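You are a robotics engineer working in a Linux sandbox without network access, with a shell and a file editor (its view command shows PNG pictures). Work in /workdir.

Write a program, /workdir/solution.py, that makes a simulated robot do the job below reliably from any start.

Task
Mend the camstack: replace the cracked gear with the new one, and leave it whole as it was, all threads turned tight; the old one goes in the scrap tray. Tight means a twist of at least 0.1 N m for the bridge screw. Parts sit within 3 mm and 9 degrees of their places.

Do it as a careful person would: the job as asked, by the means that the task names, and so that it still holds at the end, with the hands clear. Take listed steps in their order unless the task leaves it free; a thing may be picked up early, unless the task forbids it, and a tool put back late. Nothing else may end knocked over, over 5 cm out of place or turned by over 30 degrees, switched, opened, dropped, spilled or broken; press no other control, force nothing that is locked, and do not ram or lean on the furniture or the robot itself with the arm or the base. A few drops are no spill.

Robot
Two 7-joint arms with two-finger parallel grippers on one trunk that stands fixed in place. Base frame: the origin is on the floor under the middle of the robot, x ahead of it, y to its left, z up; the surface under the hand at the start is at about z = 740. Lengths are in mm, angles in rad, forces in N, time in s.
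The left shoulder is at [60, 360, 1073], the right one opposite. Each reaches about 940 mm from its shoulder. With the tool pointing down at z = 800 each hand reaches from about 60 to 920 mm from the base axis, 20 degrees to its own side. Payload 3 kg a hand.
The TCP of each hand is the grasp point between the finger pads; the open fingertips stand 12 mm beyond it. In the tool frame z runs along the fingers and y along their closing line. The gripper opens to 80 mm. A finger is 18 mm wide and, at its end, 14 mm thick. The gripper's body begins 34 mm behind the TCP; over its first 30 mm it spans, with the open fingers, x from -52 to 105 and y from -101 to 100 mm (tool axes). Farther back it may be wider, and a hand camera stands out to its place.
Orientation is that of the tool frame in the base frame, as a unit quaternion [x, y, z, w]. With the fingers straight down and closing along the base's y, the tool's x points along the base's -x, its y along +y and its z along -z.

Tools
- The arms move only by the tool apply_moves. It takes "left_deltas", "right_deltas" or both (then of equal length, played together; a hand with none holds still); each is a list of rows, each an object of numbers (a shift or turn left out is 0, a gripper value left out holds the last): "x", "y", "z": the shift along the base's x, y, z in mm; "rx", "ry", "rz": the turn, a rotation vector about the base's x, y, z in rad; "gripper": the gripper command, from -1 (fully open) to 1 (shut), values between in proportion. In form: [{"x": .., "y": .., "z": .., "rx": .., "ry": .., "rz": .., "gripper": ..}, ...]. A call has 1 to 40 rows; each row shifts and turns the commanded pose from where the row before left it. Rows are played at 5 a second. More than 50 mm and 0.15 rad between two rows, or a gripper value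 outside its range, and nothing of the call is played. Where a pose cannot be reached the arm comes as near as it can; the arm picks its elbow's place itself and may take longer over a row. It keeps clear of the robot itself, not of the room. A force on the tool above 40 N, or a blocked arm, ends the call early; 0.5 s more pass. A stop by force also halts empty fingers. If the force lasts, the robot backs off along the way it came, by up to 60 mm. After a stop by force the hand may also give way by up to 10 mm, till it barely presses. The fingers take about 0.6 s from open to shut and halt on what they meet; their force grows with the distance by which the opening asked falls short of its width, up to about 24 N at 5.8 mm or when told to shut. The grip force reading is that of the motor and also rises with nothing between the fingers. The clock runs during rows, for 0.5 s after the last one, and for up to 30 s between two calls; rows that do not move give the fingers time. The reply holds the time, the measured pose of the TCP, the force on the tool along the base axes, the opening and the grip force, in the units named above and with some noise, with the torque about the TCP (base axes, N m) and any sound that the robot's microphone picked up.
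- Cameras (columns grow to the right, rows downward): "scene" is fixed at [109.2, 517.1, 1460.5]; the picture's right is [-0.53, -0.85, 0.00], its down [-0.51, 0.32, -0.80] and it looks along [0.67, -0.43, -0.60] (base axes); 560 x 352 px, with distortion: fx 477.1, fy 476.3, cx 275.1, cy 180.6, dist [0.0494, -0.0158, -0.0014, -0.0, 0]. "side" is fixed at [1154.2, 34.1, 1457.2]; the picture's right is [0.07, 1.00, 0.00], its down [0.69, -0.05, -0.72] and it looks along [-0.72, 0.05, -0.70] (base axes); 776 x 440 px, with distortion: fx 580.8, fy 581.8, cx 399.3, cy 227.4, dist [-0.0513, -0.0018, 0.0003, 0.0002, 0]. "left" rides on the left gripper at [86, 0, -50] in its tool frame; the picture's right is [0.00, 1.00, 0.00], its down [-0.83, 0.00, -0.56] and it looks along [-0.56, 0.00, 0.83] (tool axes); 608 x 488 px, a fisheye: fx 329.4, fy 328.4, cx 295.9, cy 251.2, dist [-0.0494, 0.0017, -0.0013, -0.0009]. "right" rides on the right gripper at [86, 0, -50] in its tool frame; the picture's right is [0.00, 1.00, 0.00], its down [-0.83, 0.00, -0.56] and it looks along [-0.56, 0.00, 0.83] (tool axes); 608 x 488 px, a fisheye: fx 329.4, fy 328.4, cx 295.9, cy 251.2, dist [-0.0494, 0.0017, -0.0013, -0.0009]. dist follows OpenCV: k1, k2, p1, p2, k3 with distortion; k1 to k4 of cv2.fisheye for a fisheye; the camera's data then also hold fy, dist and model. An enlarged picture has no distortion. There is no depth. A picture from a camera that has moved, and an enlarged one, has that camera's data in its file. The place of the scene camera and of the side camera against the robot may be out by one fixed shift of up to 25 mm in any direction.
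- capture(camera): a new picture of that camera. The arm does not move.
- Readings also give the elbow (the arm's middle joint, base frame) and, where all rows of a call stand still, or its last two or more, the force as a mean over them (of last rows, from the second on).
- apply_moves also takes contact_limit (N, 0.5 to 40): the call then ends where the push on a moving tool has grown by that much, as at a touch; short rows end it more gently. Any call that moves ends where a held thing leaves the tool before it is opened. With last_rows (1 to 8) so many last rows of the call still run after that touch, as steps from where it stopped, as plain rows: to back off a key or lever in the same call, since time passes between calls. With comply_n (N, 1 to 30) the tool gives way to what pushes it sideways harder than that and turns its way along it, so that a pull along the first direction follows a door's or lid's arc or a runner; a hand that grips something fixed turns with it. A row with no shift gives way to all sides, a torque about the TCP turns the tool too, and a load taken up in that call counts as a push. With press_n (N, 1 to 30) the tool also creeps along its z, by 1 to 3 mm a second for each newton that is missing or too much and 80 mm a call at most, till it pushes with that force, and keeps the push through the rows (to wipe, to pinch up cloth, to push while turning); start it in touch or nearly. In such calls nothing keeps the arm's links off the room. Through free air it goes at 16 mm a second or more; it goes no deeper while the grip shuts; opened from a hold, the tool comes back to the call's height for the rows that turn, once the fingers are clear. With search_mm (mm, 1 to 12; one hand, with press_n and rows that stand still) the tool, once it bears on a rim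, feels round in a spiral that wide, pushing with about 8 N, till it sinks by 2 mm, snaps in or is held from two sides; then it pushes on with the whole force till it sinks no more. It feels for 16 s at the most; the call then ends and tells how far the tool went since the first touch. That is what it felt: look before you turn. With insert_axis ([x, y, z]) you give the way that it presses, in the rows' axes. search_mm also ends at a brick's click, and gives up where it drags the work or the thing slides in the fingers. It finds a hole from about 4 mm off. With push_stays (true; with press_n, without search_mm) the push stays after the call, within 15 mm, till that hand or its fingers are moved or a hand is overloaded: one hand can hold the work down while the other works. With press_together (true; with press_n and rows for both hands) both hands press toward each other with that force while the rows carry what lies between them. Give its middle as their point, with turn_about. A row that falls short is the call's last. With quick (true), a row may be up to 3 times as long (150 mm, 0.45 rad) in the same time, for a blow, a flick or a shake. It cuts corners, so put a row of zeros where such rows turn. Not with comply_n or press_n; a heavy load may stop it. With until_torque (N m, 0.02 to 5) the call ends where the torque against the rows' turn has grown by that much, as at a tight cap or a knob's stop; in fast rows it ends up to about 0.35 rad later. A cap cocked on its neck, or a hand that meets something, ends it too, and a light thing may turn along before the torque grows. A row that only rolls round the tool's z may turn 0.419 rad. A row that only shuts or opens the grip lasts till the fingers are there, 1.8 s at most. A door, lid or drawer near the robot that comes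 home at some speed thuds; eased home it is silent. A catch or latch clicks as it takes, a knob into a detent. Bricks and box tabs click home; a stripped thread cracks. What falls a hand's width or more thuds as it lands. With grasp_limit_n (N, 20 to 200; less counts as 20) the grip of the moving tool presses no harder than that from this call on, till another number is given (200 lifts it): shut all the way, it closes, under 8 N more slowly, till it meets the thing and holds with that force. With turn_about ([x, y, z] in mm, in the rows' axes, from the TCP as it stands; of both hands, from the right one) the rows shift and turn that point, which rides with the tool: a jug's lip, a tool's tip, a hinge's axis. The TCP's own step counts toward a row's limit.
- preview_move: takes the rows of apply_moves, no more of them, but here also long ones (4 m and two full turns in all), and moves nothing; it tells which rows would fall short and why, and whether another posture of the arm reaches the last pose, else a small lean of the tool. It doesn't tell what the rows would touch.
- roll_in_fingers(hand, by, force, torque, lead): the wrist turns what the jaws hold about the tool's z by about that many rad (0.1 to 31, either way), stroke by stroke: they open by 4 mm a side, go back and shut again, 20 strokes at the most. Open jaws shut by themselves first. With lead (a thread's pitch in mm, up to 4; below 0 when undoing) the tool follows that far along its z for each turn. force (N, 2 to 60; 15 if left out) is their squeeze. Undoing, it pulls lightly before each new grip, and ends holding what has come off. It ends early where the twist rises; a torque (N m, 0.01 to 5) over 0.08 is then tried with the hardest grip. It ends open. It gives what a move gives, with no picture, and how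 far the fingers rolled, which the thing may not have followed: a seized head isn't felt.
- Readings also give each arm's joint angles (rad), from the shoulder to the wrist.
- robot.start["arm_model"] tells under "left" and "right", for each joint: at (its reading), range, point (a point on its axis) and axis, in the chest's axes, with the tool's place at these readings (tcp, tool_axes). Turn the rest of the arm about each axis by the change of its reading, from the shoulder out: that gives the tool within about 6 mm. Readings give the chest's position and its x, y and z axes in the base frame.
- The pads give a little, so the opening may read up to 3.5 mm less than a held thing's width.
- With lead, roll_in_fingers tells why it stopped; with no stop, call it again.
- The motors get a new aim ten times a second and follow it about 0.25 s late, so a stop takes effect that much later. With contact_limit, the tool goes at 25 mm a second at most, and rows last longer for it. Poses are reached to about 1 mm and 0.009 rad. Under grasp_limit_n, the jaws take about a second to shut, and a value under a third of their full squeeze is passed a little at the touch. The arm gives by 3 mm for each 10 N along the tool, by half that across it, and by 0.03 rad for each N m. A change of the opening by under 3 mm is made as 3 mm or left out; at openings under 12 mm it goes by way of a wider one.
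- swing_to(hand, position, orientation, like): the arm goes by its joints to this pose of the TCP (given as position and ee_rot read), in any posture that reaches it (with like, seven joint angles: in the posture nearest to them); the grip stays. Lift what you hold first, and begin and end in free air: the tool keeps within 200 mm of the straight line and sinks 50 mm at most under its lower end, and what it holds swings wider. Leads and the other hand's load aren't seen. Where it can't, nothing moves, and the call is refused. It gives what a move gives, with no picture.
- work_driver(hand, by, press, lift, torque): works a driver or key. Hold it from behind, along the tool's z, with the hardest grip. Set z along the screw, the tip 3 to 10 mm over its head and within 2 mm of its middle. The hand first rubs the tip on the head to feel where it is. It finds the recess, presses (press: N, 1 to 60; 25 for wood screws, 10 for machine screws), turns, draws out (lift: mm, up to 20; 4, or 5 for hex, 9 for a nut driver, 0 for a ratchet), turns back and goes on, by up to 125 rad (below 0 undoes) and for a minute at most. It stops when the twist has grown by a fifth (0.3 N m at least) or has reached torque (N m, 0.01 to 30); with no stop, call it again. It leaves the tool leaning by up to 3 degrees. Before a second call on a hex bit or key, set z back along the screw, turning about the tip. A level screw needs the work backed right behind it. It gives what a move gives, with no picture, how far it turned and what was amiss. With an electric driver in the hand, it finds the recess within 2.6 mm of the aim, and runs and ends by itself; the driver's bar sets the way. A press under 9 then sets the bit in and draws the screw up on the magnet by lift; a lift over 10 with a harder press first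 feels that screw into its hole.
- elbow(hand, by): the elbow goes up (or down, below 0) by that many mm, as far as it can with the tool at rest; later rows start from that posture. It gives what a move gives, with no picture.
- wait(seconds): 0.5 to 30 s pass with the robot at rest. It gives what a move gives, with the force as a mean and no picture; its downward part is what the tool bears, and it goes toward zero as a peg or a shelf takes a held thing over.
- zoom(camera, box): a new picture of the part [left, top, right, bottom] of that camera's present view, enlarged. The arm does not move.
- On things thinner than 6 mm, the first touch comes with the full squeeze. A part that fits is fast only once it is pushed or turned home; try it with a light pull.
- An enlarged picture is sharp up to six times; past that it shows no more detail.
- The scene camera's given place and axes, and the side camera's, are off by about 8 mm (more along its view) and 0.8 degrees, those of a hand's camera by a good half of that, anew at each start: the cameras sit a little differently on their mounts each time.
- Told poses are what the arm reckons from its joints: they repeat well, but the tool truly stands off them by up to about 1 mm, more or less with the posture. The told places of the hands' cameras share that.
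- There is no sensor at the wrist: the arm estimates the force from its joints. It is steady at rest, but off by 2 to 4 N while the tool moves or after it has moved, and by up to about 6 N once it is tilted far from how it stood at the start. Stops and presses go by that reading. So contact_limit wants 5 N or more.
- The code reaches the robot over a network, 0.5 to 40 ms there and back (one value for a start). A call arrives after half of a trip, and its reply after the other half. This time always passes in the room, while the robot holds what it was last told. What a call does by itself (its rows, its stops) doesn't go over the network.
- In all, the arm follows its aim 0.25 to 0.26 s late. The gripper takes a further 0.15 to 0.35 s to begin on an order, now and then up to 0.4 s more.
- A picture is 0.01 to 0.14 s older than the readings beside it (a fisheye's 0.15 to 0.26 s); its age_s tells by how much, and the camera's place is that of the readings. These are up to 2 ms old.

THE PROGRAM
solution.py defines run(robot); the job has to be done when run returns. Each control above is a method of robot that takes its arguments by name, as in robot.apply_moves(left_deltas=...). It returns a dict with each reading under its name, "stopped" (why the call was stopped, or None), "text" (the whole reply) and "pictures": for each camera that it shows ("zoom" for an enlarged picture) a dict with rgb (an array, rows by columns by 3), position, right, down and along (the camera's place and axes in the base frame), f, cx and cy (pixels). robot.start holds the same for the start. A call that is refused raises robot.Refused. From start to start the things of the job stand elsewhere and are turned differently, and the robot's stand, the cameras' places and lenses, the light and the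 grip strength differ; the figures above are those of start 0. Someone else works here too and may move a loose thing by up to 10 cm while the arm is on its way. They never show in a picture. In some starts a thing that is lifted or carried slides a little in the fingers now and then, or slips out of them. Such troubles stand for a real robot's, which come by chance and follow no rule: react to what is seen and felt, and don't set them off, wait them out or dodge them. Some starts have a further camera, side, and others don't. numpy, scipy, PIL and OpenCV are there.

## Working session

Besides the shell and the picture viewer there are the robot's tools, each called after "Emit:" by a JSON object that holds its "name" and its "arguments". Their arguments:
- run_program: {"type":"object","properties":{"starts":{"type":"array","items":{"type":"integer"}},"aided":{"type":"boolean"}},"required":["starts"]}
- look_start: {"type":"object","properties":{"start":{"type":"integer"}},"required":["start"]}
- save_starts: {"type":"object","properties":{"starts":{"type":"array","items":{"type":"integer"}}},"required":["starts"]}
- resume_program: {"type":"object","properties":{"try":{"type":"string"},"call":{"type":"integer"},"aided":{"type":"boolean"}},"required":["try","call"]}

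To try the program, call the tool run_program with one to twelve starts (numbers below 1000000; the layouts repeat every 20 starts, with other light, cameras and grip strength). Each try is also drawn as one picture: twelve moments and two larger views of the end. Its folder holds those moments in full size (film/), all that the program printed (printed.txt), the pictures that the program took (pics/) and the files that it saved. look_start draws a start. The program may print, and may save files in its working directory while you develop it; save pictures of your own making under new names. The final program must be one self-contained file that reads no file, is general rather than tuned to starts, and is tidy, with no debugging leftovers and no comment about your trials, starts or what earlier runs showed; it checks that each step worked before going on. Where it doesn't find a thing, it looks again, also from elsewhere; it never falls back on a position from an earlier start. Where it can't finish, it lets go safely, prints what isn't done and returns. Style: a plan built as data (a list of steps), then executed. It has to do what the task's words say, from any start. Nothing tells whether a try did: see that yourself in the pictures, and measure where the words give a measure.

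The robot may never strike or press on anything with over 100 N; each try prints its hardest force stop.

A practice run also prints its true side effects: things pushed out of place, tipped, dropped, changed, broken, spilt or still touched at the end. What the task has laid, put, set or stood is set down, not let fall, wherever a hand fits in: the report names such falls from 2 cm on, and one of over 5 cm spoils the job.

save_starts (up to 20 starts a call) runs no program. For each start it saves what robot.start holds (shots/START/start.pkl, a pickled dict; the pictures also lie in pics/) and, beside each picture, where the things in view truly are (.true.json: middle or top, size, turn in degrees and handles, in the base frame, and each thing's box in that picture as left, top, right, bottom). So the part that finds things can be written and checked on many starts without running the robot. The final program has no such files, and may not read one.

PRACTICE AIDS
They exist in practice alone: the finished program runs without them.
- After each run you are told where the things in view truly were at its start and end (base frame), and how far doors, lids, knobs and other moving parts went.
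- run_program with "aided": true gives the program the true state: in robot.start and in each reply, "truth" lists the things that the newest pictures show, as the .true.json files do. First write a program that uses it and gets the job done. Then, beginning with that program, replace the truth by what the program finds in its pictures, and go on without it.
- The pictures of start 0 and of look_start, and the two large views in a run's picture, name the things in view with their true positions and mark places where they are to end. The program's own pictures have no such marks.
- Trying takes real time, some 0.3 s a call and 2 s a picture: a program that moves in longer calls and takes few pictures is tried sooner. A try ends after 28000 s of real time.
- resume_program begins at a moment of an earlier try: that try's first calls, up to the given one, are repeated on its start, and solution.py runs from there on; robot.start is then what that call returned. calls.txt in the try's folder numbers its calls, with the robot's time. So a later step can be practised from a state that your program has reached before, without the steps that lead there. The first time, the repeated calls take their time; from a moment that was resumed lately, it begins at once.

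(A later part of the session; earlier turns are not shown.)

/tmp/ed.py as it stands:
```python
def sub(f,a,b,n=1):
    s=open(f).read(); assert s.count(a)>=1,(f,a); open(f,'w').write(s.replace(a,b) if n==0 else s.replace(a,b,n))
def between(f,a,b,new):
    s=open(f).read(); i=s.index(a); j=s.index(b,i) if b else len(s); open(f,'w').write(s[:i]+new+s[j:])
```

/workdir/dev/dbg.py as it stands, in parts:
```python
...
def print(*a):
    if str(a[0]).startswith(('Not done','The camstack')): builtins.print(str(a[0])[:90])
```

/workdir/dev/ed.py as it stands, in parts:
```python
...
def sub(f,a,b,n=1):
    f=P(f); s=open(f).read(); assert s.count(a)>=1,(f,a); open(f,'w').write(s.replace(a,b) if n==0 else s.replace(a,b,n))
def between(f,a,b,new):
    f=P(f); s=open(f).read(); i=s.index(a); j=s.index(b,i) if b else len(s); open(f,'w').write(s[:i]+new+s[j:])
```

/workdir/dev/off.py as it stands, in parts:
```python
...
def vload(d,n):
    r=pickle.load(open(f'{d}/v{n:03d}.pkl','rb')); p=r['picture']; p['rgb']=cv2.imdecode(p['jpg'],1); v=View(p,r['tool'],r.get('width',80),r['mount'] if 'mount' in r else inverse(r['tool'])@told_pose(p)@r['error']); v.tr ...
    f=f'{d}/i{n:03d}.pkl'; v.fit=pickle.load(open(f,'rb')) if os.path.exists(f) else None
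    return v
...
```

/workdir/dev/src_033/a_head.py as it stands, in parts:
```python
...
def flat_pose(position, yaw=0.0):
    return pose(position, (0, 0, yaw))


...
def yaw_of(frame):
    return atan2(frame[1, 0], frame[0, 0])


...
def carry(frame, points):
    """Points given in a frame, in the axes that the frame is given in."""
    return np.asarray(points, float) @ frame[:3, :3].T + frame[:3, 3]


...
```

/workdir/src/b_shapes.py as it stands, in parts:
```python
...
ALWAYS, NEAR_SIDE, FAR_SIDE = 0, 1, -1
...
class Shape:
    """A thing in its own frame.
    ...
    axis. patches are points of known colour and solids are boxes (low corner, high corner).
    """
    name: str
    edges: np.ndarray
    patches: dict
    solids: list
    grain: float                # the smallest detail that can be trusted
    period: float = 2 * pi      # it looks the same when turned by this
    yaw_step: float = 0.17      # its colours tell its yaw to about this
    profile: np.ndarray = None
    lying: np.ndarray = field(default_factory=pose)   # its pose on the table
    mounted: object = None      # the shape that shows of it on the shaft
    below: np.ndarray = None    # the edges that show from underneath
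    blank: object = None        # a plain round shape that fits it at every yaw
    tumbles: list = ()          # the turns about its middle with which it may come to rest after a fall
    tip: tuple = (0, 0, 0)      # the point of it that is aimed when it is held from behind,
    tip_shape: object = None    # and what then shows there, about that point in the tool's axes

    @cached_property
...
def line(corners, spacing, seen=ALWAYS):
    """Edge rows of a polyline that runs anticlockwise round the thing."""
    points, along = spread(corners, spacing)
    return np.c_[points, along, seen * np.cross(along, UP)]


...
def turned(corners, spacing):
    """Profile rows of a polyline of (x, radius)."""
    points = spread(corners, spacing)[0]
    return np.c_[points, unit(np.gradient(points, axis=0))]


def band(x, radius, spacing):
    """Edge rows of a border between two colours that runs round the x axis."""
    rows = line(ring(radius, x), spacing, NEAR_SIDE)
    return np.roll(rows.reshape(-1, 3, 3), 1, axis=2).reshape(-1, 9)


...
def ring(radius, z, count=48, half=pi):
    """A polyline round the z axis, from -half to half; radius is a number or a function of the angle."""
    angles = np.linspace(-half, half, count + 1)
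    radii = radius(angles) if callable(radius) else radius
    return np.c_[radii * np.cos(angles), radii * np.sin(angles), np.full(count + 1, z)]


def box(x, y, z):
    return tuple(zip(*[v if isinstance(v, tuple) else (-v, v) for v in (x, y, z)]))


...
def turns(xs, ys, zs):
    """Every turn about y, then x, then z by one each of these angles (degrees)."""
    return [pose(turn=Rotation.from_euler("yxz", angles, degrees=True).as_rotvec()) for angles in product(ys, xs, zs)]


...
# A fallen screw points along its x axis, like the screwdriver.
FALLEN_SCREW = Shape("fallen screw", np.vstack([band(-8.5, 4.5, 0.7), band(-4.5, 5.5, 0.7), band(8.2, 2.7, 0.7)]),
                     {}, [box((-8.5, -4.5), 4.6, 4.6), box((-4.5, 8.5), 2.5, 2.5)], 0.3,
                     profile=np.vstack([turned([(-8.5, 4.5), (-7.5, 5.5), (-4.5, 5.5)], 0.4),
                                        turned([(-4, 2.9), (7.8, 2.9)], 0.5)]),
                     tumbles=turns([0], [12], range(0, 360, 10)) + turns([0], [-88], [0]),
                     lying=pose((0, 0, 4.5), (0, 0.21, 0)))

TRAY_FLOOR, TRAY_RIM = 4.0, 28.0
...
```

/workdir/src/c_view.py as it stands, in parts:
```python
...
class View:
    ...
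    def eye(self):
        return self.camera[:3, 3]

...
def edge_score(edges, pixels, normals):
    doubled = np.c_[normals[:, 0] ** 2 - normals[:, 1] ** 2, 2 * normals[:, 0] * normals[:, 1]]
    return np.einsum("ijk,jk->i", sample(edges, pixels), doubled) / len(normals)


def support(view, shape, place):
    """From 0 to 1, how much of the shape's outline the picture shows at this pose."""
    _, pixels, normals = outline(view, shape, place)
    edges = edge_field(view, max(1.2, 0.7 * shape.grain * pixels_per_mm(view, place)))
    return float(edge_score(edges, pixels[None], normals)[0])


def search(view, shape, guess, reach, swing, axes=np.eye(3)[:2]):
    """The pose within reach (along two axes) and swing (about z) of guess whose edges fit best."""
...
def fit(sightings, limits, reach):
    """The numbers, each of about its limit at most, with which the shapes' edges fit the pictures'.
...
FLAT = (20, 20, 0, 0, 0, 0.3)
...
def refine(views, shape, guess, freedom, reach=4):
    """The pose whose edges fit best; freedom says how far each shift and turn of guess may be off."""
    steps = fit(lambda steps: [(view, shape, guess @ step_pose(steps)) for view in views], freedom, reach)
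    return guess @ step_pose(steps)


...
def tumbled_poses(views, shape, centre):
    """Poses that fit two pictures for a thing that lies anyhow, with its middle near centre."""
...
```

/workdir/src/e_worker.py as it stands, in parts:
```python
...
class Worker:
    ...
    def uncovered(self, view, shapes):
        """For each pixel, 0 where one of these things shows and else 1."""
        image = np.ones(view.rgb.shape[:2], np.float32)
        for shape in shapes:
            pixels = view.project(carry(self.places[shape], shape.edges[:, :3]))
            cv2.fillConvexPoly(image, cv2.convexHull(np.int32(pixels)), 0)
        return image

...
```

```bash
cd /workdir; cat dev/dbg.py; cat dev/mk.sh; cat /tmp/t.py; cat /tmp/b.py; cat dev/drop2.py; cat dev/res.py
```

```text
# ================================================================ DEV ONLY
import builtins,pickle,os,traceback
np.set_printoptions(precision=2,suppress=True,linewidth=220)
LOG=open('log.txt','w'); DBG=dict(n=0,T={},job=None,calls=0)
def log(*a): builtins.print(*a,file=LOG,flush=True)
TN={'fallen screw':'bridge screw','left screw':'bridge screw','right screw':'bridge screw','held screw':'bridge screw','bit':'cross screwdriver','camstack':'bearing bridge','screwdriver':'cross screwdriver','bridge':'bearing bridge','blue cam':'blue wave cam','green cam':'green blind hem cam','yellow cam':'yellow scallop cam','red cam':'red zigzag cam'}
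def pp(F): return '(%.1f %.1f %.1f y%.1f)'%(*F[:3,3],np.degrees(yaw_of(F)))
def tp(F):
    y,l=yaw_and_lean(F); return '(%.1f %.1f %.1f y%.1f l%.1f)'%(*F[:3,3],np.degrees(y),np.degrees(norm(l)))
def tr(name):
    t=[t for t in DBG['T'] if t['name']==TN.get(name,name)]
    return ' '.join('T%s y%.0f t%s'%(x['centre'],x['yaw'],x['tilt']) for x in t)
_call=Hand.call
def call(s,control,**k):
    r=_call(s,control,**k); DBG['calls']+=1
    if 'truth' in r and control in('zoom','capture'): DBG['T']=r['truth']
    if control in('work_driver','roll_in_fingers','swing_to') or 'search_mm' in k:
        log('  #%d'%DBG['calls'],control,{a:b for a,b in k.items() if 'deltas' not in a},'t',r['time_s'],tp(s.tool),'w',s.width,'|',r['stopped'],'|',[l for l in r['text'].split('\n') if not l.startswith(('time_s','left_','right_','chest','left joints','right joints','stopped'))])
    return r
Hand.call=call
_move=Hand.move
def move(s,goal,**k):
    ok=_move(s,goal,**k); st=s.readings['stopped']; q=np.array(s.readings[s.name+'_joint angles']); R=np.array(s.robot.start['arm_model'][s.name]['range']) if 'arm_model' in s.robot.start else np.array([[-9,9]]*7); m=np.minimum(q-R[:,0],R[:,1]-q)
    if m[:6].min()<0.2: log('        joint',m.argmin()+1,'margin %.2f'%m.min(),q)
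    log('      #%d'%DBG['calls'],s.name[0],'mv',tp(goal),'err',(s.tool-goal)[:3,3].round(1),'%.1f'%np.degrees(norm(turn_between(goal,s.tool))),'w',s.width,'F',s.readings[s.name+'_ft_force'],'q',q.round(1),('touch' if 'changed by as much' in st else 'STOP '+st[:110]) if st else '' if ok else 'SHORT '+' | '.join(l for l in s.readings['text'].split('\n') if not l.startswith(('time_s','left_','right_','chest')))[:300])
    return ok
Hand.move=move
def wrapview(name):
    f=getattr(Hand,name)
    def g(s,*a):
        v=f(s,*a); DBG['n']+=1; DBG['v']=v
        p={k:x for k,x in v.picture.items() if k!='rgb'}; p['jpg']=cv2.imencode('.jpg',v.rgb,[1,96])[1]
        pickle.dump(dict(picture=p,mount=s.mount,tool=s.tool,width=s.width,truth=DBG['T'],hand=s.name),open('v%03d.pkl'%DBG['n'],'wb')); return v
    setattr(Hand,name,g)
wrapview('zoom'); wrapview('capture')
_support=support
def support(view,shape,place):
    q=_support(view,shape,place); DBG.setdefault('fits',[]).append((q,place)); return q
_inspect=Worker.inspect
def inspect(s,hand,shape,guesses,*a,**k):
    DBG['fits']=[]; p=_inspect(s,hand,shape,guesses,*a,**k); guess=guesses[0]
    i=max(range(len(DBG['fits'])),key=lambda i:(DBG['fits'][i][1] is p,DBG['fits'][i][0])); q,pl=DBG['fits'][i]; d=inverse(hand.tool)
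    log('    v%03d'%DBG['n'],hand.name[0],'inspect',shape.name,'%.2f'%q,'OK' if p is not None else 'NO',*(['g%d/%d(%.2f)'%(i,len(DBG['fits']),DBG['fits'][0][0])] if len(DBG['fits'])>1 else []),pp(pl),'moved',(pl-guess)[:3,3].round(1),np.degrees(turn_between(guess,pl)).round(1),tr(shape.name),*(['in tool',(d@pl)[:3,3].round(1)] if hand.load is shape or hand.load and hand.load.tip_shape is shape else []))
    pickle.dump(dict(shape=shape.name,guess=guess,place=pl,a=a,k=k),open('i%03d.pkl'%DBG['n'],'wb'))
    return p
Worker.inspect=inspect
_examine=Worker.examine
def examine(s,shape,centre):
    DBG['fits']=[]; n=DBG['n']; ok=_examine(s,shape,centre); F=DBG['fits']
    if not F: log('    examine',shape.name,pp(centre),'no view'); return ok
    q,pl=max((((a[0]+b[0])/2,a[1]) for a,b in zip(F[::2],F[1::2])),key=lambda p:p[0])
    log('    v%03d'%DBG['n'],'examine',shape.name,'from',pp(centre),'%.2f'%q,'OK' if ok else 'NO',carry(pl,shape.middle).round(1),'y%.0f t%.0f'%(np.degrees(yaw_of(pl)),np.degrees(acos(np.clip(pl[2,2],-1,1)))),'flat' if s.lies_flat(shape,pl) else '',tr(shape.name))
    for k in (1,2): pickle.dump(dict(shape=shape.name,guess=centre,place=pl,a=(),k={}),open('i%03d.pkl'%(n+k),'wb'))
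    return ok
Worker.examine=examine
def traced(cls,name):
    f=getattr(cls,name)
    def g(s,*a,**k):
        log('  >',name,*[getattr(x,'name','') for x in a]); return f(s,*a,**k)
    setattr(cls,name,g)
for c,n in ((Worker,'drag'),(Worker,'move_aside'),(Job,'set_aside'),(Job,'turn_over'),(Worker,'hand_over'),(Job,'hunt')): traced(c,n)
_calibration=calibration
def calibration(views,guess):
    p,m=_calibration(views,guess); e=inverse(views[0].mount)@m
    log('    calibration',pp(p),e[:3,3],np.degrees(turn_between(np.eye(4),e)),[round(_support(replace(v,mount=m),CAMSTACK,p),2) for v in views],[round(_support(replace(v,mount=m),PADS,v.tool),2) for v in views],tr('camstack')); return p,m
_feel=Job.feel
def feel(s,*a):
    h=_feel(s,*a); log('    feel',h and round(h,2)); return h
Job.feel=feel
_pick=Worker.pick
def pick(s,hand,shape,grip):
    log('   pick',hand.name,shape.name,tp(s.places[shape]@grip.tool)); _pick(s,hand,shape,grip); log('   picked w',hand.width)
Worker.pick=pick
SHAPES={x.name:x for x in (*CAMS,NEW_GEAR,OLD_GEAR,CAMSTACK,FRAME,BRIDGE,DRIVER,TRAY,BLOCK,LEAFLET,FALLEN_SCREW,*SCREWS)}
def state(job):
    return dict(table=job.table,places={k.name:v for k,v in job.places.items()},strayed=[k.name for k in job.strayed],extra={k:v for k,v in vars(job).items() if k not in('left','right','hands','table','places','strayed','missed')},
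        hands=[dict(load=h.load and h.load.name,grip=h.grip and vars(h.grip),held=h.held,mount=h.mount,lens={k:v for k,v in h.lens.items() if k!='rgb'},size=h.lens['rgb'].shape) for h in job.hands])
_attempt=attempt
def attempt(robot,job,text,action,*a):
    n=[p[0] for p in PLAN].index(text) if text in [p[0] for p in PLAN] else -1
    log('== step',n,text,'t',job.left.readings['time_s'],'call',DBG['calls']); DBG['job']=job
    pickle.dump(state(job),open('state%02d.pkl'%n,'wb'))
    def act(job,*a):
        try: action(job,*a)
        except Exception as e:
            log('!! FAILED',text,':',e,'t',job.left.readings['time_s'])
            if not isinstance(e,Failed): log(traceback.format_exc())
            raise
    return _attempt(robot,job,text,act,*a)
def print(*a):
    if str(a[0]).startswith(('Not done','The camstack')): builtins.print(str(a[0])[:90])
#!/bin/bash
# mk.sh [clean | extra.py ...] : build solution.py
cd /workdir
if [ "$1" = clean ]; then cat src/*.py > solution.py; else cat src/*.py dev/dbg.py "$@" > solution.py; fi
python3 -m pyflakes solution.py 2>/dev/null | head; python3 -c "
import os; os.chdir('/tmp'); exec(open('/workdir/solution.py').read())"
exec(open('/workdir/dev/off.py').read())
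d='runs/035_start9'
T=[(6,7),(25,26),(31,32),(34,35),(51,52),(57,58)]; F=[(8,9),(10,11),(13,14),(15,16),(20,21),(59,60)]
V={n:vload(d,n) for p in T+F for n in p}
def mk(grain,r,R):
    top=band(-8.5,4.3,0.7); top[:,6:]=(-1,0,0)
    return replace(FALLEN_SCREW,grain=grain,edges=np.vstack([top,band(-4.5,R,0.7),band(8.3,2.2,0.7)]),
      profile=np.vstack([turned([(-8.5,4.3),(-7.4,R),(-4.5,R)],0.4),turned([(-4,r),(7.3,r)],0.5)]))
for grain,r,R in ((.5,2.7,5.35),(.7,2.7,5.35),(.5,2.55,5.25),(.7,2.55,5.25),(1,2.6,5.3)):
    S=mk(grain,r,R); out=[]
    for p in T+F:
        vs=[V[n] for n in p]; c=vs[0].fit['guess']
        s,pl=max(((np.mean([support(v,S,q) for v in vs]),q) for q in tumbled_poses(vs,S,c)),key=lambda x:x[0])
        out.append('%.2f'%s+(' y%.0f t%.0f z%.1f|'%(np.degrees(yaw_of(pl)),np.degrees(acos(pl[2,2])),pl[2,3]-740) if p in T else ''))
    print(grain,r,R,*out,flush=True)
DBG['calls']=178
def body(robot,job):
    screw=SCREWS[1]; job.places[screw]=flat_pose((720,330,855)); job.strayed.add(screw)
    attempt(robot,job,*PLAN[8])

# ---- DEV: let things fall at random while they are carried
DROP=dict(p=0.22,rng=None,n=0,most=6)
_play=Hand.play
def play(s,rows,**k):
    if DROP['rng'] is None: DROP['rng']=np.random.default_rng(int(s.lens['rgb'].sum())%1000003+DBG['calls'])
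    rng=DROP['rng']; level=sum(hypot(r.get('x',0),r.get('y',0)) for r in rows)
    if s.load and s.load not in SCREWS and not k and level>60 and DROP['n']<DROP['most'] and rng.random()<DROP['p']*(0.4 if s.load is DRIVER else 1):
        DROP['n']+=1; at=int(rng.integers(0,max(1,len(rows)-3))); rows=[dict(r) for r in rows[:at+4]]+[{},{},{}]
        rows[at]['gripper']=max(-1,1-(s.width+(12 if s.load is not DRIVER else 34))/40)
        log('!! DROP',s.name,s.load.name,'row',at,'from',tp(s.tool))
        r=_play(s,rows); _play(s,[{'gripper':1},{},{},{},{}]); s.readings['stopped']='practice drop'; return {**r,'stopped':'practice drop'}
    return _play(s,rows,**k)
Hand.play=play
# res.py RUN_DIR STEP [body.py] : prints dev code that restores the state before STEP and runs body(robot, job) or the rest of the plan
import sys,base64,zlib
d,n=sys.argv[1],int(sys.argv[2])
call=[l.split()[-1] for l in open(f'/workdir/runs/{d}/log.txt') if l.startswith(f'== step {n} ')][0]
print('resume',d,'call',call,file=sys.stderr)
print('import base64,zlib\nST=pickle.loads(zlib.decompress(base64.b64decode(%r)))'%base64.b64encode(zlib.compress(open(f'/workdir/runs/{d}/state{n:02d}.pkl','rb').read())))
print(f'''FIRST={n}; DBG['calls']={call}
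def restore(robot):
    r=dict(robot.start)
    if 'left_position' not in r: r=robot.wait(seconds=0.5); DBG['calls']+=1
    class R:
        def __getattr__(s,k): return getattr(robot,k)
    rb=R(); rb.start={{**r,'pictures':{{n:{{**h['lens'],'rgb':np.zeros(h['size'],np.uint8)}} for n,h in zip(('left','right'),ST['hands'])}}}}
    job=Job(rb); job.table=ST['table']; job.places.update({{SHAPES[k]:v for k,v in ST['places'].items()}}); job.strayed={{SHAPES[k] for k in ST['strayed']}}
    vars(job).update(ST['extra'])
    for hand,h in zip(job.hands,ST['hands']):
        hand.mount,hand.held=h['mount'],h['held']; hand.load=h['load'] and SHAPES[h['load']]
        if h['grip']:
            same=[g for gs in (*FITTING_GRIPS.values(),*TURNING_GRIPS.values(),*ANY_GRIPS.values(),[WORKING_GRIP,SCREW_GRIP]) for g in gs if np.allclose(g.tool,h['grip']['tool']) and abs(g.width-h['grip']['width'])<.01]
            hand.grip=same[0] if same else Grip(**h['grip'])
    return job
def body(robot,job):
    for step in PLAN[FIRST:]:
        if not attempt(robot,job,*step): break
def run(robot): body(robot,restore(robot))
''')
if len(sys.argv)>3: print(open(sys.argv[3]).read())
```

```bash
cd /workdir; cat > /tmp/e.py <<'E'
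exec(open('/workdir/dev/ed.py').read())
sub('b_shapes','''    yaw_step: float = 0.17      # its colours tell its yaw to about this
''','''    yaw_step: float = 0.17      # its colours tell its yaw to about this
    clarity: float = 1.0        # how clearly its outline shows, against other things'
''')
between('b_shapes','FALLEN_SCREW = Shape(','                     tumbles=turns([0], [12]','''FALLEN_SCREW = Shape("fallen screw",
                     np.vstack([band(-8.5, 4.3, 0.7) * np.repeat((1, 1, 0), 3) - np.eye(9)[6],
                                band(-4.5, 5.35, 0.7), band(8.3, 2.2, 0.7)]),
                     {}, [box((-8.5, -4.5), 4.6, 4.6), box((-4.5, 8.5), 2.5, 2.5)], 0.5, clarity=0.65,
                     profile=np.vstack([turned([(-8.5, 4.3), (-7.4, 5.35), (-4.5, 5.35)], 0.4),
                                        turned([(-4, 2.7), (7.3, 2.7)], 0.5)]),
''')
sub('c_view','return float(edge_score(edges, pixels[None], normals)[0])','return float(edge_score(edges, pixels[None], normals)[0]) / shape.clarity')
sub('e_worker','carry(self.places[shape], shape.edges[:, :3]))\n            cv2','carry(self.places[shape], shape.footprint))\n            cv2')
E
cat dev/ed.py; python3 /tmp/e.py; sed -n '/^FALLEN_SCREW/,/lying=/p' src/b_shapes.py
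```

```text
def P(f): return f if '/' in f else f'/workdir/src/{f}.py'
def sub(f,a,b,n=1):
    f=P(f); s=open(f).read(); assert s.count(a)>=1,(f,a); open(f,'w').write(s.replace(a,b) if n==0 else s.replace(a,b,n))
def between(f,a,b,new):
    f=P(f); s=open(f).read(); i=s.index(a); j=s.index(b,i) if b else len(s); open(f,'w').write(s[:i]+new+s[j:])
FALLEN_SCREW = Shape("fallen screw",
                     np.vstack([band(-8.5, 4.3, 0.7) * np.repeat((1, 1, 0), 3) - np.eye(9)[6],
                                band(-4.5, 5.35, 0.7), band(8.3, 2.2, 0.7)]),
                     {}, [box((-8.5, -4.5), 4.6, 4.6), box((-4.5, 8.5), 2.5, 2.5)], 0.5, clarity=0.65,
                     profile=np.vstack([turned([(-8.5, 4.3), (-7.4, 5.35), (-4.5, 5.35)], 0.4),
                                        turned([(-4, 2.7), (7.3, 2.7)], 0.5)]),
                     tumbles=turns([0], [12], range(0, 360, 10)) + turns([0], [-88], [0]),
                     lying=pose((0, 0, 4.5), (0, 0.21, 0)))
```

```bash
cd /workdir; cat > /tmp/e.py <<'E'
exec(open('/workdir/dev/ed.py').read())
sub('b_shapes','''FALLEN_SCREW = Shape("fallen screw",
                     np.vstack([band(-8.5, 4.3, 0.7) * np.repeat((1, 1, 0), 3) - np.eye(9)[6],
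                                band(-4.5, 5.35, 0.7), band(8.3, 2.2, 0.7)]),
''','''FALLEN_SCREW = Shape("fallen screw",
                     np.vstack([band(-8.5, 4.3, 0.7, ALWAYS), band(-4.5, 5.35, 0.7), band(8.3, 2.2, 0.7)]),
''')
sub('b_shapes','''def band(x, radius, spacing):
    """Edge rows of a border between two colours that runs round the x axis."""
    rows = line(ring(radius, x), spacing, NEAR_SIDE)''','''def band(x, radius, spacing, seen=NEAR_SIDE):
    """Edge rows of a border that runs round the x axis."""
    rows = line(ring(radius, x), spacing, seen)''')
E
python3 /tmp/e.py; cat dev/off.py | head -30; cat > /tmp/t.py <<'E'
exec(open('/workdir/dev/off.py').read())
d='runs/035_start9'
T=[(6,7),(25,26),(31,32),(34,35),(51,52),(57,58)]; F=[(8,9),(10,11),(13,14),(15,16),(20,21),(59,60)]
V={n:vload(d,n) for p in T+F for n in p}
S=FALLEN_SCREW; out=[]
for p in T+F:
    vs=[V[n] for n in p]; c=vs[0].fit['guess']
    s,pl=max(((np.mean([support(v,S,q) for v in vs]),q) for q in tumbled_poses(vs,S,c)),key=lambda x:x[0])
    print(p,'%.2f'%s,pl[:3,3].round(1),' y%.0f t%.0f z%.1f|'%(np.degrees(yaw_of(pl)),np.degrees(acos(pl[2,2])),pl[2,3]-740),[round(support(v,S,refine([v],S,search(v,S,flat_pose((*pl[:2,3],740),yaw_of(pl))@S.lying,9,.2),FLAT)),2) for v in vs],flush=True)
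E
dev/mk.sh; time python3 /tmp/t.py
```

```text
# offline helpers: load the program's sources and saved pictures
import glob,pickle,sys,os
for f in sorted(glob.glob('/workdir/src/*.py')): exec(compile(open(f).read(),f,'exec'),globals())
np.set_printoptions(precision=2,suppress=True,linewidth=200)
RUNS=sorted(glob.glob('/workdir/runs/021_*'))
def load(f,err=np.eye(4)):
    p,r=pickle.load(open(f if f.endswith('.pkl') else f+'.pkl','rb')); v=View(p,err); v.readings=r; return v
def truth(d): return pickle.load(open(d+'/truth.pkl','rb'))
def ortho(v,c,half,cell):
    g=np.arange(-half,half+1e-6,cell); P=np.stack(np.broadcast_arrays(c[0]+g[None,:],c[1]-g[:,None],c[2]),-1)
    return cv2.remap(v.rgb,v.project(P).astype(np.float32),None,cv2.INTER_LINEAR)
def sheet(ims,cols,out='/workdir/v/a.png'):
    h=max(i.shape[0] for i in ims); w=max(i.shape[1] for i in ims); W=np.zeros((h*((len(ims)+cols-1)//cols),w*cols,3),np.uint8)
    for k,im in enumerate(ims): W[k//cols*h:k//cols*h+im.shape[0],k%cols*w:k%cols*w+im.shape[1]]=im
    cv2.imwrite(out,W[:,:,::-1])
def overlay(v,shape,place,size=None,col=(255,255,0),im=None):
    im=(255*(v.rgb/255.)**0.75).astype(np.uint8) if im is None else im; _,px,_=outline(v,shape,place)
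    for p in px: cv2.circle(im,(int(p[0]*16),int(p[1]*16)),16,col,-1,cv2.LINE_AA,4)
    return cv2.resize(im,(size,size*im.shape[0]//im.shape[1]),interpolation=cv2.INTER_AREA) if size else im
def mat_of(v): return np.median(sample(logarithm(v.rgb),v.project(grid(np.arange(500,800,6),np.arange(-300,300,6),740))).reshape(-1,3),0)
NAMES={'camstack':'bearing bridge','screwdriver':'cross screwdriver'}
def true_pose(T,shape):
    t=T[NAMES.get(shape.name,shape.name)]; y=radians(t['yaw']+(90 if shape.name in('camstack','leaflet') else 0))
    F=flat_pose([*t['centre'][:2],740],y)@shape.lying
    return F@pose((-96.5,0,0)) if shape.name=='leaflet' else F
def err(F,G,shape): return np.r_[(F-G)[:3,3],np.degrees(wrap(yaw_of(F)-yaw_of(G),shape.period))]
CAM=(5,5,5,.012,.012,.012)
def calib(views,shape,guess):
    # each view on its own first, then the camera's shift from these, then everything
    P=[refine([v],shape,search(v,shape,guess,22,0.08))[0] for v in views]
(6, 7) 0.71 [727.8 249.2 744.1]  y-145 t8 z4.1| [0.7, 0.85]
(25, 26) 0.67 [727.6 249.2 744.2]  y-147 t10 z4.2| [0.96, 0.85]
(31, 32) 0.64 [727.6 249.6 745.3]  y-147 t9 z5.3| [0.86, 0.64]
(34, 35) 0.69 [727.6 249.1 744.6]  y-147 t9 z4.6| [0.97, 0.65]
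(51, 52) 0.66 [728.  249.2 744.2]  y-148 t10 z4.2| [0.81, 0.55]
(57, 58) 0.70 [727.1 249.9 743. ]  y-137 t1 z3.0| [0.64, 0.55]
(8, 9) 0.79 [ 729.8 -252.4  747.5]  y-138 t6 z7.5| [0.69, 0.63]
(10, 11) 0.56 [754.4  -1.9 747.8]  y168 t8 z7.8| [0.3, 0.56]
(13, 14) 0.81 [ 728.1 -254.   747.1]  y-142 t26 z7.1| [0.63, 0.61]
(15, 16) 0.17 [ 595.6 -423.6  741.8]  y-84 t4 z1.8| [0.21, 0.29]
(20, 21) 0.30 [ 595.5 -409.5  743.9]  y-85 t2 z3.9| [0.31, 0.31]
(59, 60) 0.32 [ 611.2 -292.3  751.3]  y16 t5 z11.3| [0.49, 0.51]
real	0m27.747s
user	0m27.412s
sys	0m1.529s
```

```bash
cd /workdir; dev/mk.sh; cp -r src dev/src_036
```

```text
(no output)
```

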